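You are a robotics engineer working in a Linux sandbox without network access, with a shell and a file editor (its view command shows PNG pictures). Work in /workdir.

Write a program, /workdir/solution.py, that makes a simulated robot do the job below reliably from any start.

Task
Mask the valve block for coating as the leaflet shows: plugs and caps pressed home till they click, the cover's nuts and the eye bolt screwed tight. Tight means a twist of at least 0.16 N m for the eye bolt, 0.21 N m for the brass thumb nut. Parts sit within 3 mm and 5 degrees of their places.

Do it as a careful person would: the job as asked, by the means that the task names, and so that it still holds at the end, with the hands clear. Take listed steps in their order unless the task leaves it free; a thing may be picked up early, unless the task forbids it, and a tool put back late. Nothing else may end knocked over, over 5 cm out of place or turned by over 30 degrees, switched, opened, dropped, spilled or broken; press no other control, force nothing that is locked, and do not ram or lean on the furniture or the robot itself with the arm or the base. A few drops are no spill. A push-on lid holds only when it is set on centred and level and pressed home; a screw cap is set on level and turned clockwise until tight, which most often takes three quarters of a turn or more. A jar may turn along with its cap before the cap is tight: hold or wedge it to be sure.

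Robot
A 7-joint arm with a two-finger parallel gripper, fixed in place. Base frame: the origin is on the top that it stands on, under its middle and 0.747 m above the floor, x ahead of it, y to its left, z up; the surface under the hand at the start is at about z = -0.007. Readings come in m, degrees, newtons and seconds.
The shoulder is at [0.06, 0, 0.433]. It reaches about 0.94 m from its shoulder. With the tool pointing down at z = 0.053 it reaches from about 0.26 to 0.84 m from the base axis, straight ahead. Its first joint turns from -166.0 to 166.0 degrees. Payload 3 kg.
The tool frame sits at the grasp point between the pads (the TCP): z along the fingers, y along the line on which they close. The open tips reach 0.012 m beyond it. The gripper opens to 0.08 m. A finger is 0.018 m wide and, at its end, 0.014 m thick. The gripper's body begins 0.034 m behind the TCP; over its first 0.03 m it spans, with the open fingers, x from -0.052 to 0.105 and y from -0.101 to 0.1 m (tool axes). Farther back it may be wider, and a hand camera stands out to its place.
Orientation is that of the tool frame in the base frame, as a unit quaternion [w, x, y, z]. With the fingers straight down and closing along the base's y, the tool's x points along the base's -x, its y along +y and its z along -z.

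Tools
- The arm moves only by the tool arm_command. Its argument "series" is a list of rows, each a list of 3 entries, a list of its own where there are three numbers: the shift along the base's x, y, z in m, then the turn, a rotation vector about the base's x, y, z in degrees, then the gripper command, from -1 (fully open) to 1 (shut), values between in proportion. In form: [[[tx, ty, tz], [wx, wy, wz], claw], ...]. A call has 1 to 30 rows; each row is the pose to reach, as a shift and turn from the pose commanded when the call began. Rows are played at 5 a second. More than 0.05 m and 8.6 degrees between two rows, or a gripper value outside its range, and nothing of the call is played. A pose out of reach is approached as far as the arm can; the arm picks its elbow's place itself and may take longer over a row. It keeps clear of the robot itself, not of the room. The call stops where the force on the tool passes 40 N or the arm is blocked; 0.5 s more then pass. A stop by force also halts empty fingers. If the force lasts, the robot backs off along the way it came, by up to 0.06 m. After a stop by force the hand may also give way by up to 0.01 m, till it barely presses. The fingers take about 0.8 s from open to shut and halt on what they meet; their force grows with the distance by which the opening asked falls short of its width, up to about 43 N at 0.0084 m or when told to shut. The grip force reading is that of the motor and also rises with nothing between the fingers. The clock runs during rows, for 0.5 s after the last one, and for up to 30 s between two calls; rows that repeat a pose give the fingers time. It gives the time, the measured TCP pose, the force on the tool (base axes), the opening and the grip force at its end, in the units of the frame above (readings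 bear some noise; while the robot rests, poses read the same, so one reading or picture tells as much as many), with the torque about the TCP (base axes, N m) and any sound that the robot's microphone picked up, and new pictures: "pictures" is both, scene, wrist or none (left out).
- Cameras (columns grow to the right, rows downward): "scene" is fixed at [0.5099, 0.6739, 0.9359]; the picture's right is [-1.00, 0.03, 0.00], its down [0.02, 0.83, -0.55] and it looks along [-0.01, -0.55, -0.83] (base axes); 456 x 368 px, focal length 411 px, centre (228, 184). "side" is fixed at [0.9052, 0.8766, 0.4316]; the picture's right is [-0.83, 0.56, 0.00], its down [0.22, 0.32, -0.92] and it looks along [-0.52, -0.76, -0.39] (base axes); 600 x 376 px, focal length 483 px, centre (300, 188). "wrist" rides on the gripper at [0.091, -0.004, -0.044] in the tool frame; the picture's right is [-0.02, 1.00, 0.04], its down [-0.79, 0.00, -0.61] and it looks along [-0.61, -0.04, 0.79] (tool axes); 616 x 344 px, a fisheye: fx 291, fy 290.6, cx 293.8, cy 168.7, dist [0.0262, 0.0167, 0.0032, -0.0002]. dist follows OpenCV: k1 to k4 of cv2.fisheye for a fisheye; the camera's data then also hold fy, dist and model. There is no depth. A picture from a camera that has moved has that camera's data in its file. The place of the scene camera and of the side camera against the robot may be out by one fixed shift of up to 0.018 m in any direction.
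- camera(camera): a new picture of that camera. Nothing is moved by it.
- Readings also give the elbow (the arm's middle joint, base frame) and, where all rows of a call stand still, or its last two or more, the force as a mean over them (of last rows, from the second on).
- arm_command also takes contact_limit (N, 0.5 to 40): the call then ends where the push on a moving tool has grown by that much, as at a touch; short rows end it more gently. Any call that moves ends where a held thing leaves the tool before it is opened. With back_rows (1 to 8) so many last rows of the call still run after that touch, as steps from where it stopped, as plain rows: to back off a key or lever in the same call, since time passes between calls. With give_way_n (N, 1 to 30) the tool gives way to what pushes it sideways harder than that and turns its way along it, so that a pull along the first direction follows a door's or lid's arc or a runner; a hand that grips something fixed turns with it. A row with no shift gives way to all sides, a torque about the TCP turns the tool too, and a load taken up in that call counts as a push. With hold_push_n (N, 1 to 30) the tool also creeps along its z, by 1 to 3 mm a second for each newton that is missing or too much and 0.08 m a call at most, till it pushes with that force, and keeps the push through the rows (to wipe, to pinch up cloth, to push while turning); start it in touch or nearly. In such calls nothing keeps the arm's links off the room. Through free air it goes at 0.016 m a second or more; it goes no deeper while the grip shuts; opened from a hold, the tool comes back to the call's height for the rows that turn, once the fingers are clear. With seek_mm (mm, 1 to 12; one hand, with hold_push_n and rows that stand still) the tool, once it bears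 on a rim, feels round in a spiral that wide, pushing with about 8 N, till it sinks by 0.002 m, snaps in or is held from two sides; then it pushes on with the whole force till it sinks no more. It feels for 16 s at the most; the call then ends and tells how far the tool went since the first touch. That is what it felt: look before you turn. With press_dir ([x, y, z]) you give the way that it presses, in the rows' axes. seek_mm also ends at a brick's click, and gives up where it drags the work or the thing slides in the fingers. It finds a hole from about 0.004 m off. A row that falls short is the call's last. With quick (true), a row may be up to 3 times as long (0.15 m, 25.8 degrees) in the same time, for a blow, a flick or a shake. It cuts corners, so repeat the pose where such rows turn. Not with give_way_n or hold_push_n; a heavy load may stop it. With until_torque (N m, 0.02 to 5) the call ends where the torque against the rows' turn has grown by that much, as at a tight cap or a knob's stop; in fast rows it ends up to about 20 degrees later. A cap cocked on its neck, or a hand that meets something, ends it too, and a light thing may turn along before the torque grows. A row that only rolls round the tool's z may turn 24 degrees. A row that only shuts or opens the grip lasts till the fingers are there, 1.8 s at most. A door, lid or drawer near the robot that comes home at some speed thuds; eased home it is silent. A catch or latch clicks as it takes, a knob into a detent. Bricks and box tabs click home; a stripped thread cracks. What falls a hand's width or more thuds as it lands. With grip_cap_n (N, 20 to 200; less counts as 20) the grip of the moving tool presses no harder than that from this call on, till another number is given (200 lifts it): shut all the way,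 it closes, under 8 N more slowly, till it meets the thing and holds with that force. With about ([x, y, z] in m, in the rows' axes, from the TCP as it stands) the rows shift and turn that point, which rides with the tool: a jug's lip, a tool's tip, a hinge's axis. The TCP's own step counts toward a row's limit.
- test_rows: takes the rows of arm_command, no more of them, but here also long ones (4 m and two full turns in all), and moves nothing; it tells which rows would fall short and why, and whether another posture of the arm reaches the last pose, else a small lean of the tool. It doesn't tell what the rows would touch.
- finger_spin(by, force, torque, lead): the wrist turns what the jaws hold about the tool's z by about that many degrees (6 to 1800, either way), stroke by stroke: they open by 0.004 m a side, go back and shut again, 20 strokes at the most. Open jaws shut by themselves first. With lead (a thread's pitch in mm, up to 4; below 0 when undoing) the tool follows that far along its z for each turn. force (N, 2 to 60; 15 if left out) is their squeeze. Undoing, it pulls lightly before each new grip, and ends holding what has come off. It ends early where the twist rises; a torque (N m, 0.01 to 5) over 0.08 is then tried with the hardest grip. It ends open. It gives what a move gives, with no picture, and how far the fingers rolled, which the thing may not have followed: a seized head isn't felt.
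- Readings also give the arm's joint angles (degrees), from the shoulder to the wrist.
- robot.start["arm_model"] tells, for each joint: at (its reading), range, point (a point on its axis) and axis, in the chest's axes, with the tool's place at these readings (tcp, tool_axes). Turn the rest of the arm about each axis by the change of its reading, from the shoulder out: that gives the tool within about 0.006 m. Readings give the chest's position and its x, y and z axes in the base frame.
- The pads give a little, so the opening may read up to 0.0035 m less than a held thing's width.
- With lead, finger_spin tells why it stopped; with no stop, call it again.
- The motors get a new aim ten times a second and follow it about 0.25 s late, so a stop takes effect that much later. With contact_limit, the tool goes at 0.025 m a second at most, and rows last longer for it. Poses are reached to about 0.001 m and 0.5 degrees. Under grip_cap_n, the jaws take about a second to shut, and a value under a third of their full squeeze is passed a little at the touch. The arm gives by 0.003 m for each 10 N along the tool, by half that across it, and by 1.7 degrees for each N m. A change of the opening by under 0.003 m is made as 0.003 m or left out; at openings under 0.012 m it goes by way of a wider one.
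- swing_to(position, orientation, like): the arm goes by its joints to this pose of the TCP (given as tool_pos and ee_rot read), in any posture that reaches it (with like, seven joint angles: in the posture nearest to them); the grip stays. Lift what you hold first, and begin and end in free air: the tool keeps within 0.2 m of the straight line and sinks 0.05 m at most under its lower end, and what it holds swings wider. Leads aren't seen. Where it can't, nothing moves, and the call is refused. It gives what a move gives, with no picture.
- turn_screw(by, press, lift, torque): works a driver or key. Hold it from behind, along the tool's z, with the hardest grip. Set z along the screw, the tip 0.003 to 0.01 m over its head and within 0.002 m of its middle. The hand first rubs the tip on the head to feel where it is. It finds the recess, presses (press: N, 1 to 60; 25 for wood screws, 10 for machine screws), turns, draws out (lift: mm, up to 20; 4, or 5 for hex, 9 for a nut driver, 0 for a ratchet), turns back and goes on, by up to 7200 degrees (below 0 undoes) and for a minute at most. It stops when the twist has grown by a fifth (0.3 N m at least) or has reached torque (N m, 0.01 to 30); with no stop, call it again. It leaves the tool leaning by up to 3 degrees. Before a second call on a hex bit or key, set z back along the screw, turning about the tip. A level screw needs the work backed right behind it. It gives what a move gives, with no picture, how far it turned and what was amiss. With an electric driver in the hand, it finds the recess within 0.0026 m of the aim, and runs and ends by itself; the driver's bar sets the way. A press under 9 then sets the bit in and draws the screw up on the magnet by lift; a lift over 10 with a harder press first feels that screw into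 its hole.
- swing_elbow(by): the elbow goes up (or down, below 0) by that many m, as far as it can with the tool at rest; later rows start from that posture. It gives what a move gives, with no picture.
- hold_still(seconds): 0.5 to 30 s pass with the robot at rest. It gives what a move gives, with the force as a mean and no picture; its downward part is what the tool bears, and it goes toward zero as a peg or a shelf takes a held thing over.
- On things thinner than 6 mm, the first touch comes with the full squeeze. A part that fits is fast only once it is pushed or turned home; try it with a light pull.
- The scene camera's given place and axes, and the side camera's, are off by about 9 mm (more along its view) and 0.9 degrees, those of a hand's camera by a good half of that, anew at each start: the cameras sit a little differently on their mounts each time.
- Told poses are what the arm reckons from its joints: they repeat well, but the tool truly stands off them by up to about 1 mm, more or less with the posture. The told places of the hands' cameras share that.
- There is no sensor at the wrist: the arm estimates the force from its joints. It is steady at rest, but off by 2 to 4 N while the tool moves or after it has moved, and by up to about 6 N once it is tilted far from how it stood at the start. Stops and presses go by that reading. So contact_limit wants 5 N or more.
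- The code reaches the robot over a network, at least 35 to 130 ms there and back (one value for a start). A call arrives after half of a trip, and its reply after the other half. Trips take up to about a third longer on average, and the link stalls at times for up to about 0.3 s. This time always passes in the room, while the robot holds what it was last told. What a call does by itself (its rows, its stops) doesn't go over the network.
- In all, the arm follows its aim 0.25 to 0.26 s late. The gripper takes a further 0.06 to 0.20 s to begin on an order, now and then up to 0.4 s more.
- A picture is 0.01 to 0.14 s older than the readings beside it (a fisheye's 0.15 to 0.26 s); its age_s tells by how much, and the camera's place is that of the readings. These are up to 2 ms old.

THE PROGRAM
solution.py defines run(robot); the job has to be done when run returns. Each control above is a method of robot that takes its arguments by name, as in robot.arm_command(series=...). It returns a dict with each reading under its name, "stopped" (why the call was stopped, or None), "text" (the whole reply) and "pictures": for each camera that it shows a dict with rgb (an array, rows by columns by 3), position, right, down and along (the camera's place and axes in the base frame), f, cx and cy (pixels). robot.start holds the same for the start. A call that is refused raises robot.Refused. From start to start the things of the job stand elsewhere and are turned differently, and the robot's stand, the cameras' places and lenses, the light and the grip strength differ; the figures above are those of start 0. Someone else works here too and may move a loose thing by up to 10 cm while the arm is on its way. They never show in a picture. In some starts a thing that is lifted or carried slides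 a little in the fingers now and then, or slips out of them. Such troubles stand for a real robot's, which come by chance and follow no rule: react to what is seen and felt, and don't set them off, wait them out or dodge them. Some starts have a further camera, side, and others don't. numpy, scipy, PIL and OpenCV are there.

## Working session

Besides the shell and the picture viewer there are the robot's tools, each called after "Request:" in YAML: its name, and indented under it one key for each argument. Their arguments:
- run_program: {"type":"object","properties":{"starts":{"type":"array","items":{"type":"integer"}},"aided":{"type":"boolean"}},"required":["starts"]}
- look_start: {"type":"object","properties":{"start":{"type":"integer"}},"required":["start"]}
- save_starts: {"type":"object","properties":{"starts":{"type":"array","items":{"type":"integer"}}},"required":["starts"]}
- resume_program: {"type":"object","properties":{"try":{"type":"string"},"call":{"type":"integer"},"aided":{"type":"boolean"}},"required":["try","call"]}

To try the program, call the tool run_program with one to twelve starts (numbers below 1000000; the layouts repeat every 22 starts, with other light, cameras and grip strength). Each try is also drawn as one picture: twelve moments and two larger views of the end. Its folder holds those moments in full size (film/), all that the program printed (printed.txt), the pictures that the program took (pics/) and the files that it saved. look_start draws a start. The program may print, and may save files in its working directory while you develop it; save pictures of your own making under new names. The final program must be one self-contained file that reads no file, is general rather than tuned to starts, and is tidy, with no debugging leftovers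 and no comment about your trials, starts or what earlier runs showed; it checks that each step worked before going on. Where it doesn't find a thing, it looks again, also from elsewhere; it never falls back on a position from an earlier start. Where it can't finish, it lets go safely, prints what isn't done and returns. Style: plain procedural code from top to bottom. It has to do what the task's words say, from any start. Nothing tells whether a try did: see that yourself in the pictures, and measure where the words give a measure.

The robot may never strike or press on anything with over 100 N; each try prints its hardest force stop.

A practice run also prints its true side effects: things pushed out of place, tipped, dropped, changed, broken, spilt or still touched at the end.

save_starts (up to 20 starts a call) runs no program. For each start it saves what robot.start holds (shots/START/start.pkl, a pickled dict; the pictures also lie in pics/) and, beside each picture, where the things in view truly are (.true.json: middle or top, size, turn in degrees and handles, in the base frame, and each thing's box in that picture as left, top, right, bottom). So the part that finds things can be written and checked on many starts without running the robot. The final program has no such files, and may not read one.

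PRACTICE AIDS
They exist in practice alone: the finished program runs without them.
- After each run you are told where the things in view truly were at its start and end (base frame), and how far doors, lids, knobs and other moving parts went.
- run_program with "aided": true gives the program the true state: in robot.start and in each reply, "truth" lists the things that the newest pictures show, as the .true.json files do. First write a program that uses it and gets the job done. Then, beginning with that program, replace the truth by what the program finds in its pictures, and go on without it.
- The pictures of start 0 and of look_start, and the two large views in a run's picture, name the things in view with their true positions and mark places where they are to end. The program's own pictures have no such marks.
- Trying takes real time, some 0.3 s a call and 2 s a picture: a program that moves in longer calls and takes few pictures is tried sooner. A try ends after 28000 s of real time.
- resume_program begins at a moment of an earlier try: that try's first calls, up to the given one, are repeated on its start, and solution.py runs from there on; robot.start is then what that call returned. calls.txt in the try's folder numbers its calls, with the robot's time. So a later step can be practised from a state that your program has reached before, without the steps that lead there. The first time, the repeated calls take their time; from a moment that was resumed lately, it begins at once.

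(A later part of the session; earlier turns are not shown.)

Request:
run_program:
  starts: [270,271,272,273,274,275,276,277,278,279,280,281]

```text
start 270: the program ran to its end; ended at 1902 s after 1152 calls; force stops 0; side effects: none; picture: runs/079_start270/film.png
truly, at the start (base frame, m): flange cover middle [0.25, 0.398, 0.004], turned 4.0 degrees; red masking plug middle [0.63, -0.409, 0.01], turned -100.0 degrees; red masking plug middle [0.841, -0.267, 0.01], turned -37.0 degrees; blue masking plug middle [0.455, -0.256, 0.007], turned 173.0 degrees; blue masking plug middle [0.684, -0.296, 0.007], turned 132.0 degrees; blue masking plug middle [0.591, -0.336, 0.007], turned -123.0 degrees; green masking plug middle [0.751, -0.122, 0.005], turned -30.0 degrees; green masking plug middle [0.599, -0.248, 0.005], turned 107.0 degrees; yellow stud cap middle [0.714, -0.394, 0.005], turned 57.0 degrees; yellow stud cap middle [0.413, -0.133, 0.005], turned 8.0 degrees; yellow stud cap middle [0.407, -0.079, 0.005], turned 83.0 degrees; yellow stud cap middle [0.47, -0.179, 0.005], turned -90.0 degrees; brass thumb nut middle [0.347, -0.042, 0.006], turned -80.0 degrees; brass thumb nut middle [0.868, -0.181, 0.006], turned -81.0 degrees; eye bolt middle [0.755, -0.354, 0.005], turned -93.0 degrees; leaflet middle [0.651, 0.212, 0.122], turned -45.0 degrees
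truly, at the end (base frame, m): flange cover middle [0.425, 0.066, 0.046], turned -41.0 degrees; red masking plug middle [0.531, -0.025, 0.04], turned -33.0 degrees; red masking plug middle [0.579, -0.066, 0.04], turned 9.0 degrees; blue masking plug middle [0.507, -0.004, 0.04], turned 113.0 degrees; blue masking plug middle [0.555, 0.004, 0.04], turned -22.0 degrees; blue masking plug middle [0.531, -0.074, 0.04], turned -45.0 degrees; green masking plug middle [0.555, -0.046, 0.04], turned -37.0 degrees; green masking plug middle [0.506, -0.053, 0.04], turned -36.0 degrees; yellow stud cap middle [0.605, -0.037, 0.048], turned -117.0 degrees; yellow stud cap middle [0.481, -0.034, 0.048], turned 136.0 degrees; yellow stud cap middle [0.532, 0.026, 0.048], turned -66.0 degrees; yellow stud cap middle [0.554, -0.096, 0.048], turned -85.0 degrees; brass thumb nut middle [0.403, 0.04, 0.061], turned -159.0 degrees; brass thumb nut middle [0.447, 0.091, 0.061], turned 69.0 degrees; eye bolt middle [0.478, 0.026, 0.049], turned 137.0 degrees; valve block middle [0.497, 0.004, 0.031], turned -41.0 degrees
Trying again, since a swing ended short: the held thing left the tool; the commanded pose is now the measured one.
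Trying again, since the cap is not to be seen between the fingers.

start 271: the program ran to its end; ended at 1830 s after 1166 calls; force stops 0; side effects: none; picture: runs/079_start271/film.png
truly, at the start (base frame, m): flange cover middle [0.14, 0.353, 0.003], turned -157.0 degrees; red masking plug middle [0.696, 0.142, 0.009], turned -110.0 degrees; red masking plug middle [0.809, 0.262, 0.009], turned -145.0 degrees; blue masking plug middle [0.555, 0.342, 0.006], turned 120.0 degrees; blue masking plug middle [0.756, 0.315, 0.006], turned -108.0 degrees; blue masking plug middle [0.579, 0.22, 0.006], turned -76.0 degrees; green masking plug middle [0.749, 0.373, 0.004], turned 82.0 degrees; green masking plug middle [0.468, 0.242, 0.004], turned -17.0 degrees; yellow stud cap middle [0.311, 0.231, 0.005], turned -89.0 degrees; yellow stud cap middle [0.358, 0.098, 0.005], turned -91.0 degrees; yellow stud cap middle [0.655, 0.437, 0.005], turned 45.0 degrees; yellow stud cap middle [0.383, 0.248, 0.005], turned -59.0 degrees; brass thumb nut middle [0.433, 0.176, 0.006], turned 82.0 degrees; brass thumb nut middle [0.189, 0.179, 0.006], turned -71.0 degrees; eye bolt middle [0.618, 0.156, 0.005], turned -178.0 degrees; leaflet middle [0.277, 0.641, 0.132], turned -2.0 degrees
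truly, at the end (base frame, m): flange cover middle [0.286, 0.402, 0.045], turned 167.0 degrees; red masking plug middle [0.42, 0.37, 0.04], turned 34.0 degrees; red masking plug middle [0.482, 0.356, 0.04], turned 49.0 degrees; blue masking plug middle [0.389, 0.378, 0.04], turned 119.0 degrees; blue masking plug middle [0.429, 0.407, 0.04], turned -159.0 degrees; blue masking plug middle [0.443, 0.327, 0.04], turned -40.0 degrees; green masking plug middle [0.451, 0.363, 0.04], turned -31.0 degrees; green masking plug middle [0.412, 0.334, 0.04], turned -9.0 degrees; yellow stud cap middle [0.38, 0.339, 0.047], turned -61.0 degrees; yellow stud cap middle [0.491, 0.394, 0.047], turned -87.0 degrees; yellow stud cap middle [0.473, 0.317, 0.047], turned -149.0 degrees; yellow stud cap middle [0.398, 0.416, 0.047], turned 5.0 degrees; brass thumb nut middle [0.278, 0.369, 0.06], turned -24.0 degrees; brass thumb nut middle [0.293, 0.435, 0.06], turned 151.0 degrees; eye bolt middle [0.35, 0.391, 0.048], turned 157.0 degrees; valve block middle [0.376, 0.381, 0.03], turned -13.0 degrees
Trying again, since a swing ended short: the held thing left the tool; the commanded pose is now the measured one.
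Trying again, since a swing ended short: the held thing left the tool; the commanded pose is now the measured one.

start 272: the program ran to its end; ended at 736 s after 486 calls; force stops 0; side effects: none; picture: runs/079_start272/film.png
truly, at the start (base frame, m): flange cover middle [0.03, 0.369, -0.002], turned -22.0 degrees; red masking plug middle [0.644, 0.083, 0.004], turned -4.0 degrees; red masking plug middle [0.58, -0.013, 0.004], turned 91.0 degrees; blue masking plug middle [0.735, 0.094, 0.0], turned -77.0 degrees; blue masking plug middle [0.795, 0.098, 0.0], turned -79.0 degrees; blue masking plug middle [0.776, 0.195, 0.0], turned 136.0 degrees; green masking plug middle [0.49, 0.082, -0.001], turned -58.0 degrees; green masking plug middle [0.356, 0.374, -0.001], turned -34.0 degrees; yellow stud cap middle [0.267, 0.133, -0.001], turned -128.0 degrees; yellow stud cap middle [0.421, 0.043, -0.001], turned 69.0 degrees; yellow stud cap middle [0.159, 0.201, -0.001], turned 153.0 degrees; brass thumb nut middle [0.389, 0.014, 0.0], turned 143.0 degrees; brass thumb nut middle [0.421, 0.156, 0.0], turned -178.0 degrees; eye bolt middle [0.778, 0.039, -0.001], turned -64.0 degrees; plug holder middle [0.646, 0.169, 0.002], turned -15.0 degrees
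truly, at the end (base frame, m): flange cover middle [0.03, 0.369, -0.002], turned -22.0 degrees; red masking plug middle [0.491, 0.237, 0.034], turned 95.0 degrees; red masking plug middle [0.43, 0.253, 0.034], turned -23.0 degrees; blue masking plug middle [0.4, 0.261, 0.034], turned 81.0 degrees; blue masking plug middle [0.44, 0.289, 0.034], turned 9.0 degrees; blue masking plug middle [0.451, 0.209, 0.034], turned 89.0 degrees; green masking plug middle [0.421, 0.217, 0.034], turned -3.0 degrees; green masking plug middle [0.435, 0.432, -0.001], turned 84.0 degrees; yellow stud cap middle [0.267, 0.133, -0.001], turned -128.0 degrees; yellow stud cap middle [0.421, 0.043, -0.001], turned 69.0 degrees; yellow stud cap middle [0.159, 0.201, -0.001], turned 153.0 degrees; yellow stud cap middle [0.263, 0.022, -0.001], turned 165.0 degrees; brass thumb nut middle [0.389, 0.014, 0.0], turned 143.0 degrees; brass thumb nut middle [0.421, 0.156, 0.0], turned -178.0 degrees; eye bolt middle [0.778, 0.039, -0.001], turned -64.0 degrees; plug holder middle [0.646, 0.169, 0.002], turned -15.0 degrees
Trying again, since the green no longer lies as it did.
Stopped, since no green is to be found that can be fitted. Not fitted: green, cap, cap, cap, cap, cover, nut, nut, eye bolt.

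start 273: the program ran to its end; ended at 1725 s after 1091 calls; force stops 0; side effects: none; picture: runs/079_start273/film.png
truly, at the start (base frame, m): flange cover middle [0.031, 0.327, 0.003], turned -58.0 degrees; red masking plug middle [0.351, 0.025, 0.009], turned 173.0 degrees; red masking plug middle [0.829, 0.062, 0.009], turned -55.0 degrees; blue masking plug middle [0.731, -0.007, 0.006], turned -92.0 degrees; blue masking plug middle [0.643, 0.242, 0.006], turned -43.0 degrees; blue masking plug middle [0.54, 0.022, 0.006], turned 58.0 degrees; green masking plug middle [0.641, -0.022, 0.004], turned -152.0 degrees; green masking plug middle [0.478, 0.091, 0.004], turned 141.0 degrees; yellow stud cap middle [0.27, 0.087, 0.004], turned -136.0 degrees; yellow stud cap middle [0.199, 0.199, 0.004], turned 88.0 degrees; yellow stud cap middle [0.553, -0.082, 0.004], turned -48.0 degrees; yellow stud cap middle [0.198, 0.299, 0.004], turned 22.0 degrees; brass thumb nut middle [0.85, 0.218, 0.005], turned -16.0 degrees; brass thumb nut middle [0.788, 0.027, 0.005], turned 41.0 degrees; eye bolt middle [0.609, 0.103, 0.004], turned -143.0 degrees; leaflet middle [0.371, 0.484, 0.13], turned -23.0 degrees
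truly, at the end (base frame, m): flange cover middle [0.273, 0.245, 0.045], turned -1.0 degrees; red masking plug middle [0.477, 0.24, 0.039], turned -61.0 degrees; red masking plug middle [0.413, 0.242, 0.039], turned 6.0 degrees; blue masking plug middle [0.444, 0.203, 0.039], turned -5.0 degrees; blue masking plug middle [0.381, 0.243, 0.039], turned 107.0 degrees; blue masking plug middle [0.413, 0.279, 0.039], turned -80.0 degrees; green masking plug middle [0.445, 0.241, 0.039], turned -20.0 degrees; green masking plug middle [0.412, 0.204, 0.039], turned -19.0 degrees; yellow stud cap middle [0.382, 0.282, 0.047], turned -106.0 degrees; yellow stud cap middle [0.38, 0.203, 0.047], turned -7.0 degrees; yellow stud cap middle [0.476, 0.201, 0.047], turned 165.0 degrees; yellow stud cap middle [0.477, 0.28, 0.047], turned -152.0 degrees; brass thumb nut middle [0.274, 0.279, 0.06], turned 115.0 degrees; brass thumb nut middle [0.273, 0.211, 0.06], turned 51.0 degrees; eye bolt middle [0.339, 0.247, 0.048], turned 173.0 degrees; valve block middle [0.367, 0.243, 0.03], turned -1.0 degrees

start 274: the program ran to its end; ended at 1900 s after 1130 calls; force stops 0; side effects: none; picture: runs/079_start274/film.png
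truly, at the start (base frame, m): flange cover middle [0.269, 0.604, 0.0], turned 22.0 degrees; red masking plug middle [0.32, -0.104, 0.006], turned 14.0 degrees; red masking plug middle [0.171, 0.131, 0.006], turned 147.0 degrees; blue masking plug middle [0.42, -0.032, 0.003], turned 96.0 degrees; blue masking plug middle [0.232, 0.314, 0.003], turned 73.0 degrees; blue masking plug middle [0.236, -0.104, 0.003], turned 29.0 degrees; green masking plug middle [0.188, 0.329, 0.001], turned -129.0 degrees; green masking plug middle [0.223, -0.032, 0.001], turned 27.0 degrees; yellow stud cap middle [0.252, 0.171, 0.001], turned -164.0 degrees; yellow stud cap middle [0.249, 0.414, 0.001], turned 166.0 degrees; yellow stud cap middle [0.484, 0.54, 0.001], turned 175.0 degrees; yellow stud cap middle [0.176, 0.198, 0.001], turned 82.0 degrees; brass thumb nut middle [0.561, 0.591, 0.002], turned -155.0 degrees; brass thumb nut middle [0.163, -0.036, 0.002], turned -92.0 degrees; eye bolt middle [0.448, 0.057, 0.001], turned 166.0 degrees; valve block middle [0.412, 0.349, 0.027], turned -104.0 degrees
truly, at the end (base frame, m): flange cover middle [0.433, 0.44, 0.042], turned 77.0 degrees; red masking plug middle [0.386, 0.243, 0.036], turned 36.0 degrees; red masking plug middle [0.401, 0.305, 0.036], turned 28.0 degrees; blue masking plug middle [0.437, 0.296, 0.036], turned -68.0 degrees; blue masking plug middle [0.408, 0.336, 0.036], turned 21.0 degrees; blue masking plug middle [0.357, 0.282, 0.036], turned 118.0 degrees; green masking plug middle [0.394, 0.274, 0.036], turned -107.0 degrees; green masking plug middle [0.364, 0.313, 0.036], turned 162.0 degrees; yellow stud cap middle [0.37, 0.345, 0.044], turned -133.0 degrees; yellow stud cap middle [0.447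, 0.327, 0.044], turned 152.0 degrees; yellow stud cap middle [0.348, 0.252, 0.045], turned -155.0 degrees; yellow stud cap middle [0.425, 0.234, 0.044], turned 104.0 degrees; brass thumb nut middle [0.4, 0.448, 0.057], turned -74.0 degrees; brass thumb nut middle [0.466, 0.432, 0.057], turned 130.0 degrees; eye bolt middle [0.421, 0.375, 0.044], turned 36.0 degrees; valve block middle [0.411, 0.349, 0.027], turned -103.0 degrees
Trying again, since a swing ended short: the held thing left the tool; the commanded pose is now the measured one.
Trying again, since the hand could not rise: stopped in row 4: the held thing left the tool; the commanded pose is now the measured one.
Trying again, since a move ended short: the hand is held back.
Trying again, since the eye bolt no longer lies as it did.

start 275: the program ran to its end; ended at 1906 s after 1138 calls; force stops 0; side effects: none; picture: runs/079_start275/film.png
truly, at the start (base frame, m): flange cover middle [-0.006, 0.559, 0.002], turned -80.0 degrees; red masking plug middle [0.495, 0.121, 0.008], turned -167.0 degrees; red masking plug middle [0.407, 0.068, 0.008], turned -111.0 degrees; blue masking plug middle [0.808, 0.205, 0.005], turned 39.0 degrees; blue masking plug middle [0.604, 0.21, 0.005], turned 26.0 degrees; blue masking plug middle [0.848, 0.018, 0.005], turned -44.0 degrees; green masking plug middle [0.66, 0.222, 0.003], turned 77.0 degrees; green masking plug middle [0.595, -0.011, 0.003], turned -34.0 degrees; yellow stud cap middle [0.847, 0.178, 0.004], turned 147.0 degrees; yellow stud cap middle [0.359, 0.117, 0.004], turned 0.0 degrees; yellow stud cap middle [0.414, 0.322, 0.004], turned -17.0 degrees; yellow stud cap middle [0.731, 0.338, 0.004], turned 9.0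 degrees; brass thumb nut middle [0.596, 0.057, 0.005], turned 127.0 degrees; brass thumb nut middle [0.206, 0.279, 0.005], turned 19.0 degrees; eye bolt middle [0.74, -0.042, 0.004], turned 122.0 degrees
truly, at the end (base frame, m): flange cover middle [0.34, 0.25, 0.044], turned -12.0 degrees; red masking plug middle [0.536, 0.209, 0.038], turned -174.0 degrees; red masking plug middle [0.474, 0.222, 0.038], turned 8.0 degrees; blue masking plug middle [0.498, 0.18, 0.038], turned -113.0 degrees; blue masking plug middle [0.444, 0.229, 0.038], turned 89.0 degrees; blue masking plug middle [0.482, 0.258, 0.038], turned -151.0 degrees; green masking plug middle [0.467, 0.186, 0.038], turned 0.0 degrees; green masking plug middle [0.505, 0.216, 0.038], turned -76.0 degrees; yellow stud cap middle [0.528, 0.171, 0.046], turned -98.0 degrees; yellow stud cap middle [0.451, 0.267, 0.046], turned -44.0 degrees; yellow stud cap middle [0.436, 0.19, 0.046], turned -173.0 degrees; yellow stud cap middle [0.544, 0.248, 0.046], turned -98.0 degrees; brass thumb nut middle [0.333, 0.217, 0.058], turned 106.0 degrees; brass thumb nut middle [0.347, 0.282, 0.058], turned -64.0 degrees; eye bolt middle [0.404, 0.24, 0.046], turned 166.0 degrees; valve block middle [0.431, 0.231, 0.029], turned -12.0 degrees
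Trying again, since the red does not click home.
Trying again, since a swing ended short: the held thing left the tool; the commanded pose is now the measured one.

start 276: the program ran to its end; ended at 1926 s after 1190 calls; force stops 1, the hardest at 40 N; side effects: none; picture: runs/079_start276/film.png
truly, at the start (base frame, m): flange cover middle [0.847, 0.283, 0.004], turned -26.0 degrees; red masking plug middle [0.512, 0.27, 0.01], turned 68.0 degrees; red masking plug middle [0.268, 0.106, 0.01], turned 165.0 degrees; blue masking plug middle [0.596, 0.351, 0.006], turned 16.0 degrees; blue masking plug middle [0.417, 0.352, 0.006], turned -179.0 degrees; blue masking plug middle [0.51, 0.372, 0.006], turned 171.0 degrees; green masking plug middle [0.206, 0.142, 0.005], turned 59.0 degrees; green masking plug middle [0.215, 0.328, 0.005], turned -175.0 degrees; yellow stud cap middle [0.606, 0.249, 0.005], turned 139.0 degrees; yellow stud cap middle [0.132, 0.314, 0.005], turned -166.0 degrees; yellow stud cap middle [0.857, 0.062, 0.005], turned -3.0 degrees; yellow stud cap middle [0.31, 0.348, 0.005], turned 41.0 degrees; brass thumb nut middle [0.393, 0.443, 0.006], turned -141.0 degrees; brass thumb nut middle [0.218, 0.508, 0.006], turned -119.0 degrees; eye bolt middle [0.341, 0.145, 0.005], turned -128.0 degrees; valve block middle [0.547, 0.127, 0.031], turned 154.0 degrees
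truly, at the end (base frame, m): flange cover middle [0.631, 0.085, 0.046], turned 153.0 degrees; red masking plug middle [0.506, 0.147, 0.041], turned 61.0 degrees; red masking plug middle [0.449, 0.176, 0.041], turned -4.0 degrees; blue masking plug middle [0.489, 0.113, 0.041], turned 52.0 degrees; blue masking plug middle [0.494, 0.195, 0.041], turned 13.0 degrees; blue masking plug middle [0.535, 0.133, 0.041], turned 45.0 degrees; green masking plug middle [0.477, 0.161, 0.041], turned 135.0 degrees; green masking plug middle [0.523, 0.181, 0.041], turned 17.0 degrees; yellow stud cap middle [0.517, 0.097, 0.048], turned -81.0 degrees; yellow stud cap middle [0.431, 0.14, 0.048], turned -32.0 degrees; yellow stud cap middle [0.552, 0.168, 0.048], turned -80.0 degrees; yellow stud cap middle [0.466, 0.211, 0.048], turned 162.0 degrees; brass thumb nut middle [0.646, 0.115, 0.061], turned 74.0 degrees; brass thumb nut middle [0.615, 0.054, 0.061], turned 81.0 degrees; eye bolt middle [0.57, 0.111, 0.049], turned -77.0 degrees; valve block middle [0.546, 0.127, 0.031], turned 153.0 degrees
Trying again, since the hand could not rise: stopped in row 3: the held thing left the tool; the commanded pose is now the measured one.

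start 277: the program ran to its end; ended at 2171 s after 1263 calls; force stops 2, the hardest at 40 N; side effects: none; picture: runs/079_start277/film.png
truly, at the start (base frame, m): flange cover middle [0.62, 0.447, 0.004], turned -50.0 degrees; red masking plug middle [0.068, 0.486, 0.01], turned 170.0 degrees; red masking plug middle [0.225, 0.498, 0.01], turned -166.0 degrees; blue masking plug middle [-0.01, 0.429, 0.006], turned 87.0 degrees; blue masking plug middle [-0.01, 0.255, 0.006], turned -111.0 degrees; blue masking plug middle [0.343, 0.466, 0.006], turned -164.0 degrees; green masking plug middle [0.12, 0.415, 0.005], turned -58.0 degrees; green masking plug middle [0.085, 0.385, 0.005], turned 171.0 degrees; yellow stud cap middle [0.749, 0.35, 0.005], turned 114.0 degrees; yellow stud cap middle [0.679, 0.267, 0.005], turned 35.0 degrees; yellow stud cap middle [0.273, 0.384, 0.005], turned -94.0 degrees; yellow stud cap middle [0.461, 0.405, 0.005], turned -149.0 degrees; brass thumb nut middle [0.041, 0.384, 0.006], turned -144.0 degrees; brass thumb nut middle [0.288, 0.434, 0.006], turned -60.0 degrees; eye bolt middle [0.189, 0.189, 0.005], turned 119.0 degrees; plug holder middle [0.124, 0.297, 0.008], turned -141.0 degrees
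truly, at the end (base frame, m): flange cover middle [0.513, 0.258, 0.046], turned 0.0 degrees; red masking plug middle [0.308, 0.256, 0.04], turned 61.0 degrees; red masking plug middle [0.373, 0.256, 0.04], turned 59.0 degrees; blue masking plug middle [0.373, 0.218, 0.04], turned 79.0 degrees; blue masking plug middle [0.34, 0.294, 0.04], turned 42.0 degrees; blue masking plug middle [0.405, 0.256, 0.04], turned 74.0 degrees; green masking plug middle [0.341, 0.256, 0.04], turned -152.0 degrees; green masking plug middle [0.373, 0.294, 0.04], turned 176.0 degrees; yellow stud cap middle [0.309, 0.216, 0.049], turned 59.0 degrees; yellow stud cap middle [0.308, 0.296, 0.048], turned 120.0 degrees; yellow stud cap middle [0.405, 0.296, 0.049], turned 3.0 degrees; yellow stud cap middle [0.405, 0.217, 0.048], turned -163.0 degrees; brass thumb nut middle [0.513, 0.291, 0.061], turned 92.0 degrees; brass thumb nut middle [0.513, 0.223, 0.061], turned -176.0 degrees; eye bolt middle [0.447, 0.253, 0.049], turned 30.0 degrees; valve block middle [0.418, 0.256, 0.031], turned -180.0 degrees
Trying again, since the cap does not go onto its stud.
Trying again, since the cap does not go onto its stud.
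Trying again, since the cap does not go onto its stud.
Trying again, since the eye bolt is not between the fingers.

start 278: the program ran to its end; ended at 1764 s after 1085 calls; force stops 0; side effects: none; picture: runs/079_start278/film.png
truly, at the start (base frame, m): flange cover middle [0.343, -0.11, 0.006], turned 65.0 degrees; red masking plug middle [0.814, -0.065, 0.012], turned 58.0 degrees; red masking plug middle [0.766, -0.044, 0.012], turned 96.0 degrees; blue masking plug middle [0.354, 0.142, 0.008], turned -20.0 degrees; blue masking plug middle [0.805, 0.216, 0.008], turned 112.0 degrees; blue masking plug middle [0.889, 0.109, 0.008], turned 119.0 degrees; green masking plug middle [0.62, 0.086, 0.007], turned -42.0 degrees; green masking plug middle [0.481, 0.112, 0.007], turned -50.0 degrees; yellow stud cap middle [0.3, 0.175, 0.007], turned 171.0 degrees; yellow stud cap middle [0.429, 0.127, 0.007], turned 165.0 degrees; yellow stud cap middle [0.523, 0.012, 0.007], turned 127.0 degrees; yellow stud cap middle [0.884, 0.047, 0.007], turned -5.0 degrees; brass thumb nut middle [0.572, 0.013, 0.008], turned 161.0 degrees; brass thumb nut middle [0.387, 0.383, 0.008], turned -91.0 degrees; eye bolt middle [0.721, 0.257, 0.007], turned -99.0 degrees; leaflet middle [0.496, 0.488, 0.131], turned -15.0 degrees
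truly, at the end (base frame, m): flange cover middle [0.392, 0.245, 0.052], turned 168.0 degrees; red masking plug middle [0.611, 0.196, 0.046], turned -96.0 degrees; red masking plug middle [0.542, 0.211, 0.046], turned 68.0 degrees; blue masking plug middle [0.507, 0.219, 0.046], turned 97.0 degrees; blue masking plug middle [0.567, 0.163, 0.046], turned -107.0 degrees; blue masking plug middle [0.551, 0.252, 0.046], turned 14.0 degrees; green masking plug middle [0.576, 0.203, 0.046], turned 63.0 degrees; green masking plug middle [0.533, 0.17, 0.046], turned -114.0 degrees; yellow stud cap middle [0.621, 0.238, 0.055], turned 168.0 degrees; yellow stud cap middle [0.517, 0.261, 0.054], turned 64.0 degrees; yellow stud cap middle [0.498, 0.176, 0.055], turned -74.0 degrees; yellow stud cap middle [0.601, 0.153, 0.054], turned -169.0 degrees; brass thumb nut middle [0.383, 0.208, 0.068], turned 128.0 degrees; brass thumb nut middle [0.399, 0.281, 0.068], turned -51.0 degrees; eye bolt middle [0.463, 0.233, 0.055], turned 138.0 degrees; valve block middle [0.493, 0.222, 0.036], turned -12.0 degrees

start 279: the program ran to its end; ended at 2380 s after 1524 calls; force stops 3, the hardest at 40 N; side effects: none; picture: runs/079_start279/film.png
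truly, at the start (base frame, m): flange cover middle [0.282, -0.144, -0.003], turned 56.0 degrees; red masking plug middle [0.587, -0.293, 0.004], turned 20.0 degrees; red masking plug middle [0.771, -0.294, 0.004], turned 158.0 degrees; blue masking plug middle [0.517, -0.206, 0.0], turned 156.0 degrees; blue masking plug middle [0.663, -0.079, 0.0], turned -4.0 degrees; blue masking plug middle [0.522, -0.335, 0.0], turned -120.0 degrees; green masking plug middle [0.38, -0.229, -0.001], turned -80.0 degrees; green masking plug middle [0.589, -0.376, -0.001], turned -69.0 degrees; yellow stud cap middle [0.717, -0.37, -0.001], turned -163.0 degrees; yellow stud cap middle [0.741, -0.057, -0.001], turned -19.0 degrees; yellow stud cap middle [0.418, -0.173, -0.001], turned 170.0 degrees; yellow stud cap middle [0.83, -0.09, -0.001], turned 15.0 degrees; brass thumb nut middle [0.3, 0.105, 0.0], turned -138.0 degrees; brass thumb nut middle [0.249, 0.142, 0.0], turned 93.0 degrees; eye bolt middle [0.657, -0.383, -0.001], turned 108.0 degrees
truly, at the end (base frame, m): flange cover middle [0.362, -0.056, 0.042], turned 165.0 degrees; red masking plug middle [0.569, -0.109, 0.036], turned -26.0 degrees; red masking plug middle [0.504, -0.092, 0.036], turned -16.0 degrees; blue masking plug middle [0.472, -0.084, 0.036], turned -109.0 degrees; blue masking plug middle [0.527, -0.139, 0.036], turned -117.0 degrees; blue masking plug middle [0.514, -0.054, 0.036], turned -38.0 degrees; green masking plug middle [0.537, -0.101, 0.036], turned 7.0 degrees; green masking plug middle [0.494, -0.131, 0.036], turned -107.0 degrees; yellow stud cap middle [0.559, -0.149, 0.044], turned 28.0 degrees; yellow stud cap middle [0.461, -0.124, 0.044], turned -120.0 degrees; yellow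 stud cap middle [0.482, -0.044, 0.044], turned -18.0 degrees; yellow stud cap middle [0.58, -0.069, 0.045], turned 14.0 degrees; brass thumb nut middle [0.354, -0.09, 0.057], turned -177.0 degrees; brass thumb nut middle [0.371, -0.021, 0.057], turned 66.0 degrees; eye bolt middle [0.431, -0.069, 0.045], turned -77.0 degrees; valve block middle [0.458, -0.081, 0.026], turned -14.0 degrees
Trying again, since a move ended short: stopped in row 7: the force on the tool changed by as much as was asked; the commanded pose now lies on the row's line, as far along as the tool got.
Trying again, since the cap will not lie so that it can be fitted.
Trying again, since the cap will not lie so that it can be fitted.
Trying again, since the cap does not go onto its stud.
Trying again, since the hand could not rise: stopped in row 4: the held thing left the tool; the commanded pose is now the measured one.

start 280: the program ran to its end; ended at 1772 s after 1170 calls; force stops 0; side effects: mk block was pushed out of place; picture: runs/079_start280/film.png
truly, at the start (base frame, m): flange cover middle [0.465, 0.032, 0.004], turned 141.0 degrees; red masking plug middle [0.359, 0.184, 0.01], turned -84.0 degrees; red masking plug middle [0.455, 0.588, 0.01], turned 7.0 degrees; blue masking plug middle [0.557, 0.561, 0.006], turned -125.0 degrees; blue masking plug middle [0.397, 0.206, 0.006], turned -8.0 degrees; blue masking plug middle [0.337, 0.244, 0.006], turned 80.0 degrees; green masking plug middle [0.221, 0.423, 0.005], turned -143.0 degrees; green masking plug middle [0.378, 0.543, 0.005], turned 150.0 degrees; yellow stud cap middle [0.226, 0.049, 0.005], turned -90.0 degrees; yellow stud cap middle [0.576, 0.248, 0.005], turned 15.0 degrees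; yellow stud cap middle [0.447, 0.237, 0.005], turned -162.0 degrees; yellow stud cap middle [0.568, 0.357, 0.005], turned 165.0 degrees; brass thumb nut middle [0.333, 0.007, 0.006], turned -94.0 degrees; brass thumb nut middle [0.519, 0.185, 0.006], turned 111.0 degrees; eye bolt middle [0.469, 0.339, 0.005], turned 12.0 degrees
truly, at the end (base frame, m): flange cover middle [0.465, 0.032, 0.004], turned 141.0 degrees; red masking plug middle [0.374, 0.383, 0.042], turned -87.0 degrees; red masking plug middle [0.329, 0.333, 0.042], turned 161.0 degrees; blue masking plug middle [0.381, 0.332, 0.042], turned -45.0 degrees; blue masking plug middle [0.307, 0.308, 0.042], turned -45.0 degrees; blue masking plug middle [0.3, 0.359, 0.042], turned -124.0 degrees; green masking plug middle [0.352, 0.358, 0.042], turned 165.0 degrees; green masking plug middle [0.359, 0.306, 0.042], turned -75.0 degrees; yellow stud cap middle [0.338, 0.28, 0.051], turned -5.0 degrees; yellow stud cap middle [0.406, 0.356, 0.051], turned 36.0 degrees; yellow stud cap middle [0.276, 0.335, 0.05], turned -67.0 degrees; yellow stud cap middle [0.343, 0.411, 0.05], turned 111.0 degrees; brass thumb nut middle [0.333, 0.007, 0.006], turned -94.0 degrees; brass thumb nut middle [0.494, 0.14, 0.006], turned 109.0 degrees; eye bolt middle [0.469, 0.339, 0.005], turned 12.0 degrees; plug holder middle [0.458, 0.452, 0.044], turned 16.0 degrees
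Trying again, since the cap is not to be seen between the fingers.
Trying again, since the cap is not to be seen between the fingers.
Trying again, since a swing ended short: the held thing left the tool; the commanded pose is now the measured one.
Trying again, since the cap is not seen to stand in its place.
Stopped, since no cap is to be found that can be fitted. Not fitted: cap, cover, nut, nut, eye bolt.

start 281: the program ran to its end; ended at 1820 s after 1117 calls; force stops 0; side effects: none; picture: runs/079_start281/film.png
truly, at the start (base frame, m): flange cover middle [0.225, 0.298, 0.007], turned 125.0 degrees; red masking plug middle [0.794, 0.148, 0.013], turned 92.0 degrees; red masking plug middle [0.497, 0.093, 0.013], turned -135.0 degrees; blue masking plug middle [0.751, 0.092, 0.009], turned -68.0 degrees; blue masking plug middle [0.601, 0.032, 0.009], turned -79.0 degrees; blue masking plug middle [0.436, 0.131, 0.009], turned 74.0 degrees; green masking plug middle [0.592, 0.346, 0.008], turned 38.0 degrees; green masking plug middle [0.823, 0.337, 0.008], turned 49.0 degrees; yellow stud cap middle [0.367, 0.015, 0.008], turned 164.0 degrees; yellow stud cap middle [0.349, 0.098, 0.008], turned 89.0 degrees; yellow stud cap middle [0.636, 0.136, 0.008], turned -152.0 degrees; yellow stud cap middle [0.582, 0.144, 0.008], turned 51.0 degrees; brass thumb nut middle [0.267, 0.227, 0.009], turned 100.0 degrees; brass thumb nut middle [0.587, 0.097, 0.009], turned 141.0 degrees; eye bolt middle [0.84, 0.065, 0.008], turned -149.0 degrees; valve block middle [0.443, 0.233, 0.036], turned 6.0 degrees
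truly, at the end (base frame, m): flange cover middle [0.342, 0.222, 0.052], turned 7.0 degrees; red masking plug middle [0.491, 0.238, 0.046], turned -58.0 degrees; red masking plug middle [0.56, 0.246, 0.046], turned -75.0 degrees; blue masking plug middle [0.53, 0.202, 0.046], turned -110.0 degrees; blue masking plug middle [0.457, 0.234, 0.046], turned -79.0 degrees; blue masking plug middle [0.487, 0.279, 0.046], turned -170.0 degrees; green masking plug middle [0.526, 0.242, 0.046], turned 18.0 degrees; green masking plug middle [0.496, 0.198, 0.046], turned 10.0 degrees; yellow stud cap middle [0.555, 0.288, 0.054], turned -103.0 degrees; yellow stud cap middle [0.462, 0.192, 0.054], turned -104.0 degrees; yellow stud cap middle [0.565, 0.204, 0.054], turned -99.0 degrees; yellow stud cap middle [0.452, 0.277, 0.054], turned -103.0 degrees; brass thumb nut middle [0.337, 0.258, 0.068], turned -33.0 degrees; brass thumb nut middle [0.346, 0.185, 0.068], turned 84.0 degrees; eye bolt middle [0.412, 0.234, 0.055], turned 141.0 degrees; valve block middle [0.443, 0.233, 0.036], turned 6.0 degrees
Trying again, since the green no longer lies as it did.
Trying again, since the nut is not seen to stand in its place.
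Trying again, since the eye bolt no longer lies as it did.
```

```bash
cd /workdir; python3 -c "
from PIL import Image
c=Image.new('RGB',(1280,800))
for i,s in enumerate((272,280)): c.paste(Image.open(f'runs/079_start{s}/film.png').crop((0,600,1280,1000)),(0,400*i))
c.save('v/a.png')"; grep -n "def check_standing" -B2 -A24 src/*.py | cut -d- -f3-; grep -n "def refit" -A26 src/*.py | cut -d- -f3-;  grep -n "def press_home" -A8 src/*.py | cut -d- -f3-
```

```text
src/n_fasten.py:6:def check_standing(job, view, part):
    """Makes sure that a view shows the part's colour where its head should be."""
    crop = part_crop(job, view, part.kind, part.at)
    head = silhouette(crop, shape(job, part.kind)[-1:], part.T) > 0
    if np.sum(crop.votes[head] > 0) < 0.6 * np.sum(crop.free[head]):
        part.seat = None
        raise Trouble(f'the {part.kind} is not seen to stand in its place')


def home_pose(job, part):
    return shifted(part.T, UP * (job.block[2, 3] + job.size * ORDER[part.kind][1] - part.T[2, 3]))


def press_home(job, part):
    """Presses on a plug or cap with the shut fingers, harder each time, till it clicks."""
    top = to_base(home_pose(job, part), UP * height_of(job, part.kind))
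    heading, pitch = (v.ravel() for v in np.meshgrid(np.arange(0, 360, 15.0), [0, -15, 15, -30]))
    R = tool_turn(heading, pitch)
    tips = np.c_[0.009 * np.sign(pitch), 0 * pitch, 0 * pitch + TIP]
    way = first(from_overhead(job, part, pose(R, top - np.einsum('nij,nj->ni', R, tips)), 0, np.abs(pitch) / 5))
    if way is None:
        raise Trouble(f'the hand cannot get over the {part.kind}')
    travel(job, way.above, way.q)
    set_fingers(job, 0)
    if job.opening > 0.004:
src/i_fit.py:157:def refit(job, view, kind, placed, steps):
    """The best overlap and its three values p, for a part that is at about placed(p = 0).
    The overlap is None where most of the part is hidden."""
    middle, pieces = middle_of(job, kind, placed(np.zeros(3))), shape(job, kind)
    crop = part_crop(job, view, kind, middle)
    expected = silhouette(crop, pieces, placed(np.zeros(3))) > 0
    if np.mean(crop.free[expected]) < 0.5 or not in_sight(view.T[:3, 3], middle, [padded(STAND[0], 0.003)]):
        return None, np.zeros(3)
    crop.votes = np.minimum(crop.votes, grown(expected, 20))
    keep_patch(crop, middle)
    found, score = polish(lambda p: overlap([crop], pieces, placed(p)), np.zeros(3), steps, 90)
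    return score, found


src/n_fasten.py:19:def press_home(job, part):
    """Presses on a plug or cap with the shut fingers, harder each time, till it clicks."""
    top = to_base(home_pose(job, part), UP * height_of(job, part.kind))
    heading, pitch = (v.ravel() for v in np.meshgrid(np.arange(0, 360, 15.0), [0, -15, 15, -30]))
    R = tool_turn(heading, pitch)
    tips = np.c_[0.009 * np.sign(pitch), 0 * pitch, 0 * pitch + TIP]
    way = first(from_overhead(job, part, pose(R, top - np.einsum('nij,nj->ni', R, tips)), 0, np.abs(pitch) / 5))
    if way is None:
        raise Trouble(f'the hand cannot get over the {part.kind}')
```

View /workdir/v/a.png

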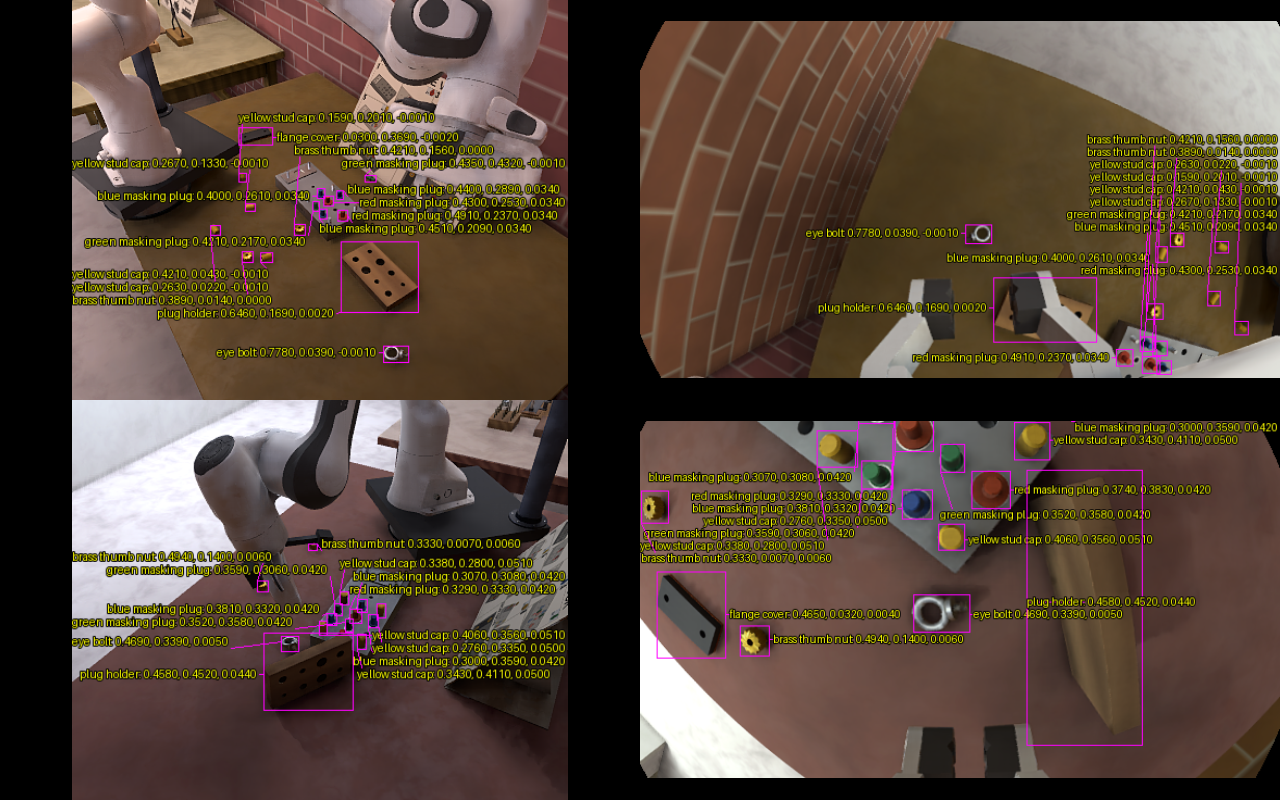

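```bash
cd /workdir && sed -n 54,215p src/h_parts.py; sed -n 1,140p src/i_fit.py
```

```text
def is_fitted(job, part):
    return part.seat is not None and part.seat not in job.seats


def part_boxes(job, part):
    if part.T is None:
        reach = 0.056 if part.kind == 'cover' else 0.028 if part.kind == 'eye bolt' else 0.017
        return [box(pose(at=part.at), (-reach, -reach, -0.01), (reach, reach, 0.018))]
    pieces = shape(job, part.kind)
    pieces = pieces[:2] + [np.vstack(pieces[2:])] if len(pieces) > 3 else pieces
    return [box(part.T, piece.min(0), piece.max(0)) for piece in pieces]


def hue_of(log):
    """Red and blue against green."""
    return log[..., ::2] - log[..., 1:2]


def colour_share(job, hue, colour, ground):
    """About 1 where a hue is that colour's, and 0 or less where it is the ground's or another part's."""
    own = np.array(job.hues[colour])
    others = [ground] + [other for name, other in job.hues.items() if name != colour]
    return np.min([(hue - other) @ (own - other) / length(own - other) ** 2 for other in others], 0)


def learn_ground(job, views):
    """The hues of the bench and of the block in this light."""
    rim = to_base(job.block, circle(1, 60) * [0.19, 0.12, 0] - UP * BLOCK[2])
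    top = to_base(job.block, circle(1, 30) * [0.06, 0.05, 0])
    for name, points in (('bench', rim), ('grey', top)):
        seen = [hue_of(sample(view.log, project(view, points)))[sample(view.free, project(view, points)) > 0.99]
                for view in views]
        job.hues[name] = np.median(np.vstack(seen), 0)


def floor_under(job, point):
    """The height of the face that a thing at this point would lie on."""
    for solid in (block_fittings(job)[-1], block_body(job), job.holder):
        if solid and np.all(np.abs(to_local(solid.T, point)[:2]) < solid.half[:2]):
            return solid.T[2, 3] + solid.half[2]
    return job.bench


def on_block(job, point):
    return bool(np.all(np.abs(to_local(job.block, point)[:2]) < job.size * BLOCK[:2] / 2))


def covered_by(job, view, parts):
    """The pixels that parts cover, with a margin of about 2 mm."""
    margin = 0.002 * np.vstack([circle(1, 6), UP, -UP])[:, None]
    return outline_mask(view, [(to_base(part.T, piece[::2]) + margin).reshape(-1, 3)
                               for part in parts for piece in shape(job, part.kind)
                               if angle_between(view.T[:3, 2], part.at - view.T[:3, 3]) < 70], 1)


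def bare_top(job, view, holes):
    """The pixels that show the plain top of the block around the eye bolt's hole, or what lies on it,
    without the holes of the given numbers."""
    strip = box(job.block, job.size * BLOCK * [-0.255, -0.48, 0], job.size * BLOCK * [0.1, 0.48, 0])
    rims = [to_base(job.block, job.size * (circle(radius + 0.0025) + [x, y, 0]))
            for number, (_, x, y, radius) in enumerate(HOLES) if number in holes]
    fitted = covered_by(job, view, [part for part in job.parts if is_fitted(job, part)])
    return hidden_by(view, [strip], 0) & ~outline_mask(view, rims) & ~fitted & (view.free > 0.5)


def shiny_patches(job, view, bare):
    """The pixels where metal shows on the bare top, which is smooth elsewhere."""
    mm = view.focal[0] / length(1000 * (view.T[:3, 3] - job.block[:3, 3]))

    def mean(image, reach):
        return blurred(image * np.float32(bare), reach * mm) / (blurred(np.float32(bare), reach * mm) + 1e-6)

    light = view.log.mean(-1)
    uneven = bare & (mean(np.minimum(np.abs(mean(light, 0.4) - mean(light, 1.5)) / 0.04, 1), 1.2) > 0.53)
    return bare & grown(grown(uneven, round(2 * mm)) | ~bare, -round(3.2 * mm))


def spot_eye_bolt(job, view):
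    """The eye bolt on the block, where its colour does not tell, in a list like that of spot_parts."""
    sight = view.T[:3, 3] - job.block[:3, 3]
    if len(job.seats) != 1 or length(sight) > 0.32 or angle_between(sight, np.array([UP, -view.T[:3, 2]])).max() > 40:
        return []
    patches = shiny_patches(job, view, bare_top(job, view, range(len(HOLES))))
    _, _, stats, middles = cv2.connectedComponentsWithStats(np.uint8(patches))
    largest = np.argmax(np.r_[70, stats[1:, 4] * (1000 * length(sight) / view.focal[0]) ** 2])
    return [('eye bolt', on_level(view, middles[largest], job.block[2, 3] + 0.015))] if largest else []


def spot_parts(job, view, free):
    """Patches of the parts' colours and sizes in a view: (kind, middle)."""
    hue, found = hue_of(view.log), []
    masks = {colour: colour_share(job, hue, colour, job.hues['bench']) > 0.5 for colour in HUES}
    coloured = masks['red'] | masks['blue'] | masks['green'] | masks['yellow']
    masks['grey'] = grown(grown(masks['grey'] & ~grown(coloured, 2), 2), -2)
    block = hidden_by(view, [block_body(job), *block_fittings(job)], 2)
    ground = (length(hue - job.hues['bench']) < 0.17) | block | hidden_by(view, [job.holder], 2)
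    inner = grown(np.pad(free[1:-1, 1:-1], 1), -1)
    free = free & ~covered_by(job, view, [part for part in job.parts if part.seat])
    for colour, mask in masks.items():
        mask = mask & free & ~block if colour == 'grey' else mask & free
        count, labels, stats, middles = cv2.connectedComponentsWithStats(mask.astype(np.uint8))
        cut = np.bincount(labels[~inner], minlength=count)
        compact = length(stats[:, 2:4]) ** 2 < 9 * stats[:, 4]
        for i in np.flatnonzero((stats[:, 4] > 20) & (cut < 4) & compact):
            for level in (job.block[2, 3], job.holder.T[2, 3] + job.holder.half[2], job.bench):
                at = on_level(view, middles[i], level + 0.01)
                if floor_under(job, at) >= level - 1e-6:
                    break
            area = stats[i, 4] * (1000 * length(view.T[:3, 3] - at) / view.focal[0] / job.size) ** 2
            kinds = [kind for kind, (least, most) in AREAS.items()
                     if KINDS[kind].colour == colour and least < area < most]
            if kinds and well_seen(view, at):
                around = sample(np.float32(np.dstack([ground & free, free])), project(view, at + SURROUND))
                if around[:, 0].sum() > 0.6 * around[:, 1].sum():
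                    found.append((kinds[0], at))
    return found


def well_seen(view, point):
    sight = view.T[:3, 3] - point
    return length(sight) < 0.72 and angle_between(sight, UP) < 58 and length(point[:2]) < 1.02


def update_parts(job, view):
    """Notes where a view shows loose parts, and forgets those that it shows to be gone.
    A part's `spread` is the widest angle between the sights that put it at the same place."""
    free = (view.free > 0.5) & ~hidden_by(view, [job.leaflet, *STAND[:3]], 3)
    unseen, eye = [part for part in job.parts if not part.seat], view.T[:3, 3]
    for kind, at in spot_parts(job, view, free) + spot_eye_bolt(job, view):
        alike = [part for part in unseen if length((part.at - at)[:2]) < 0.022 and look_alike(part.kind, kind)]
        if alike:
            part = min(alike, key=lambda other: length(other.at - at))
            unseen = [other for other in unseen if other is not part]
            if part.T is None or length((part.at - at)[:2]) > 0.012:
                part.at, part.T = (part.at + at) / 2, None
            part.trust = min(part.trust + 1, 4)
            part.spread = max(part.spread, angle_between(eye - at, part.first_sight))
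        else:
            job.parts.append(Record(kind=kind, at=at, T=None, seat=None, trust=1, first_sight=eye - at, spread=0,
                                    is_rough=False, misses=0, failures=0, turned=0))
    screens = [block_body(job), job.holder]
    for part in unseen:
        reach = 0.06 if part.kind == 'cover' else 0.03
        whole = sample(np.float32(free), project(view, part.at + circle(reach, 12))).min() > 0.99
        if whole and well_seen(view, part.at) and in_sight(eye, part.at, screens):
            part.trust -= 1
    job.parts = [part for part in job.parts if part.trust > 0]


# ---------------------------------------------------------------- a part's pose from its outline

def close_up(view, middle, reach, half=110):
    """The part of a view around a point, as a camera without distortion would take it."""
    sight = middle - view.T[:3, 3]
    crop = Record(T=pose(turn_onto(view.T[:3, 2], sight) @ view.T[:3, :3], view.T[:3, 3]), fisheye=None,
                  focal=np.full(2, half * length(sight) / reach), centre=np.full(2, half - 0.5))
    pixels = np.stack(np.meshgrid(np.arange(2 * half), np.arange(2 * half)), -1)
    source = project(view, view.T[:3, 3] + rays(crop, pixels))
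    crop.rgb, crop.log = sample(view.rgb, source), sample(view.log, source)
    crop.free = sample(view.free, source) > 0.99
    return crop


def screened_by(crop, solid):
    """The pixels of a close-up that a box covers, also where it reaches past the camera."""
    skin = box_skin(solid, 0.02)
    ahead = skin[angle_between(skin - crop.T[:3, 3], crop.T[:3, 2]) < 70]
    return outline_mask(crop, [ahead] if len(ahead) else [], 2)


def part_crop(job, view, kind, middle):
    """A close-up with a vote for each pixel: 1 where it shows such a part, -1 where it does not,
    and 0 where it is hidden or may show a neighbour of the same colour."""
    colour = KINDS[kind].colour
    crop = close_up(view, middle, {'cover': 0.085, 'eye bolt': 0.045}.get(kind, 0.033))
    grey_on_grey = kind == 'eye bolt' and on_block(job, middle)
    for solid in [job.holder] if grey_on_grey else [job.holder, block_body(job)]:
        sides = np.trunc(np.clip(to_local(solid.T, [middle, view.T[:3, 3]]) / solid.half, -1, 1))
        if sides[0].any() and (colour == 'grey' or not np.any(sides[0] * sides[1] > 0)):
            crop.free &= ~screened_by(crop, solid)
    crop.free &= ~covered_by(job, crop, [part for part in job.parts if is_fitted(job, part) and part.kind != 'cover'])
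    others = hidden_by(crop, [solid for part in job.parts if KINDS[part.kind].colour == colour != 'grey'
                              and 0.025 < length(part.at - middle) < 0.15 for solid in part_boxes(job, part)], 1)
    share, clear = np.zeros(crop.free.shape), crop.free & ~others
    if grey_on_grey:
        crop.free = bare_top(job, crop, [*job.filled, *sight_holes(job, view, 0.002, job.block)[0]])
        share = shiny_patches(job, crop, crop.free)
    elif clear.mean() > 0.1:
        share = grey_share(job, crop, kind) if colour == 'grey' else coloured_share(job, crop, colour, clear)
    crop.votes = np.float32(np.clip((share - 0.42) * 6, -1, ~others) * crop.free)
    return crop


def coloured_share(job, crop, colour, clear):
    """How much of a colour each pixel has, measured against the strongest of it among the clear pixels."""
    hue, bench = hue_of(crop.log), job.hues['bench']
    own = job.hues[colour] - bench
    shares = [colour_share(job, hue, colour, bench), (hue - bench) @ own / (own @ own)]
    return np.min([share / np.clip(np.percentile(share[clear], 97), 0.8, 2.5) for share in shares], 0)


def grey_share(job, crop, kind):
    """How much each pixel differs from the ground around it, towards grey or, for metal, in light."""
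    hue, light = hue_of(crop.log), crop.log.mean(-1)
    ground = np.median(hue[crop.free], 0)
    share = colour_share(job, hue, 'grey', ground)
    share /= np.clip(np.percentile(share[crop.free], 97 if kind == 'eye bolt' else 92), 0.6, 2)
    if kind == 'eye bolt':
        share += 0.5 * np.clip(light - np.median(light[crop.free]), -1, 0.6)
    return share


def silhouette(crop, pieces, T):
    local = to_local(crop.T, to_base(T, np.vstack(pieces)))
    pixels = np.round(16 * (crop.centre + crop.focal * local[:, :2] / local[:, 2:])).astype(np.int32)
    mask = np.zeros(crop.free.shape, np.uint8)
    for corners in np.split(pixels, np.cumsum([len(piece) for piece in pieces])[:-1]):
        cv2.fillConvexPoly(mask, cv2.convexHull(corners), 1, shift=4)
    return mask


def overlap(crops, pieces, T):
    """How well the outline at a pose agrees with the votes, from 0 to 1."""
    common, joint = 0, 1.0
    for crop in crops:
        mask = silhouette(crop, pieces, T)
        yes, no = np.array(cv2.mean(crop.split_votes, mask)[:2]) * cv2.countNonZero(mask)
        common, joint = common + yes, joint + crop.all_for + no
    return common / joint


def keep_patch(crop, middle):
    """Drops the votes for all but the large patch nearest to a point; gives that patch's middle pixel."""
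    _, labels, stats, middles = cv2.connectedComponentsWithStats(np.uint8(grown(crop.votes > 0, 3)))
    away = length(middles - project(crop, middle))
    best = np.argmax(np.r_[0.1, stats[1:, 4] / (1 + (away[1:] / 40) ** 2)])
    crop.votes[(labels != best) & (crop.votes > 0)] = 0
    crop.split_votes = np.dstack([np.maximum(crop.votes, 0), np.maximum(-crop.votes, 0)])
    crop.all_for = crop.split_votes[..., 0].sum()
    return middles[best]


def resting_pose(job, kind, x, y, yaw, tilt, floor):
    """The pose of a part that rests on a floor with its middle over x, y."""
    R = turn('z', yaw) @ turn('x', tilt)
    middle = R[:, 2] * height_of(job, kind) / 2
    return pose(R, (x - middle[0], y - middle[1], floor - (np.vstack(shape(job, kind)) @ R[2]).min()))


def middle_of(job, kind, T):
    return to_base(T, UP * height_of(job, kind) / 2)


def fit_standing(job, crops, seat):
    """The overlap and the pose of a part that stands in a seat. The eye bolt also shows its turn,
    and it has play where it is parked."""
    def placed(x, y, yaw):
        return seat_pose(job, seat) @ pose(turn('z', yaw), np.clip((x, y, 0), -play, play))

    play = 0.003 if seat is PARKING else 0
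    showing = [np.maximum(piece, [-1, -1, -job.size * seat.at[2]]) for piece in shape(job, seat.kind)]
    yaws = range(0, 180, 30 if seat.kind == 'eye bolt' else 180)
    found, score = max((polish(lambda p: overlap(crops, showing, placed(*p)), [0, 0, yaw], [0.001, 0.001, 8], 40)
                        for yaw in yaws), key=lambda fit: fit[1])
    return score + 0.04, placed(*found)


def fit_resting(job, views, kind, near):
    """The ways in which a part may rest near a point, or stand in an open seat: a list of (overlap, pose)."""
    pieces, floor = shape(job, kind), floor_under(job, near)
    crops = [part_crop(job, view, kind, near) for view in views]
    pixels = [keep_patch(crop, near) for crop in crops]
    seen = on_level(crops[0], pixels[0], floor + 0.009)
    starts = []
    for tilt in KINDS[kind].tilts:
        span = 180 if kind == 'cover' else 360 if tilt % 180 else 1
        turns = []
        for yaw in range(0, span, 10):
            T = resting_pose(job, kind, seen[0], seen[1], yaw, tilt, floor)
            rows, columns = np.nonzero(silhouette(crops[0], pieces, T))
            if len(rows):
                x, y, _ = 2 * seen - on_level(crops[0], [columns.mean(), rows.mean()], seen[2])
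                turns.append((overlap(crops, pieces, resting_pose(job, kind, x, y, yaw, tilt, floor)), x, y, yaw, tilt))
        turns.sort(reverse=True)
        starts += turns[:1] + [other for other in turns if abs(wrapped(other[3] - turns[0][3])) > 120][:1]
    fits = []
    for _, x, y, yaw, tilt in sorted(starts, reverse=True)[:4]:
        found, score = polish(lambda p: overlap(crops, pieces, resting_pose(job, kind, *p, tilt, floor)),
                              [x, y, yaw], [0.001, 0.001, 5], 90)
```

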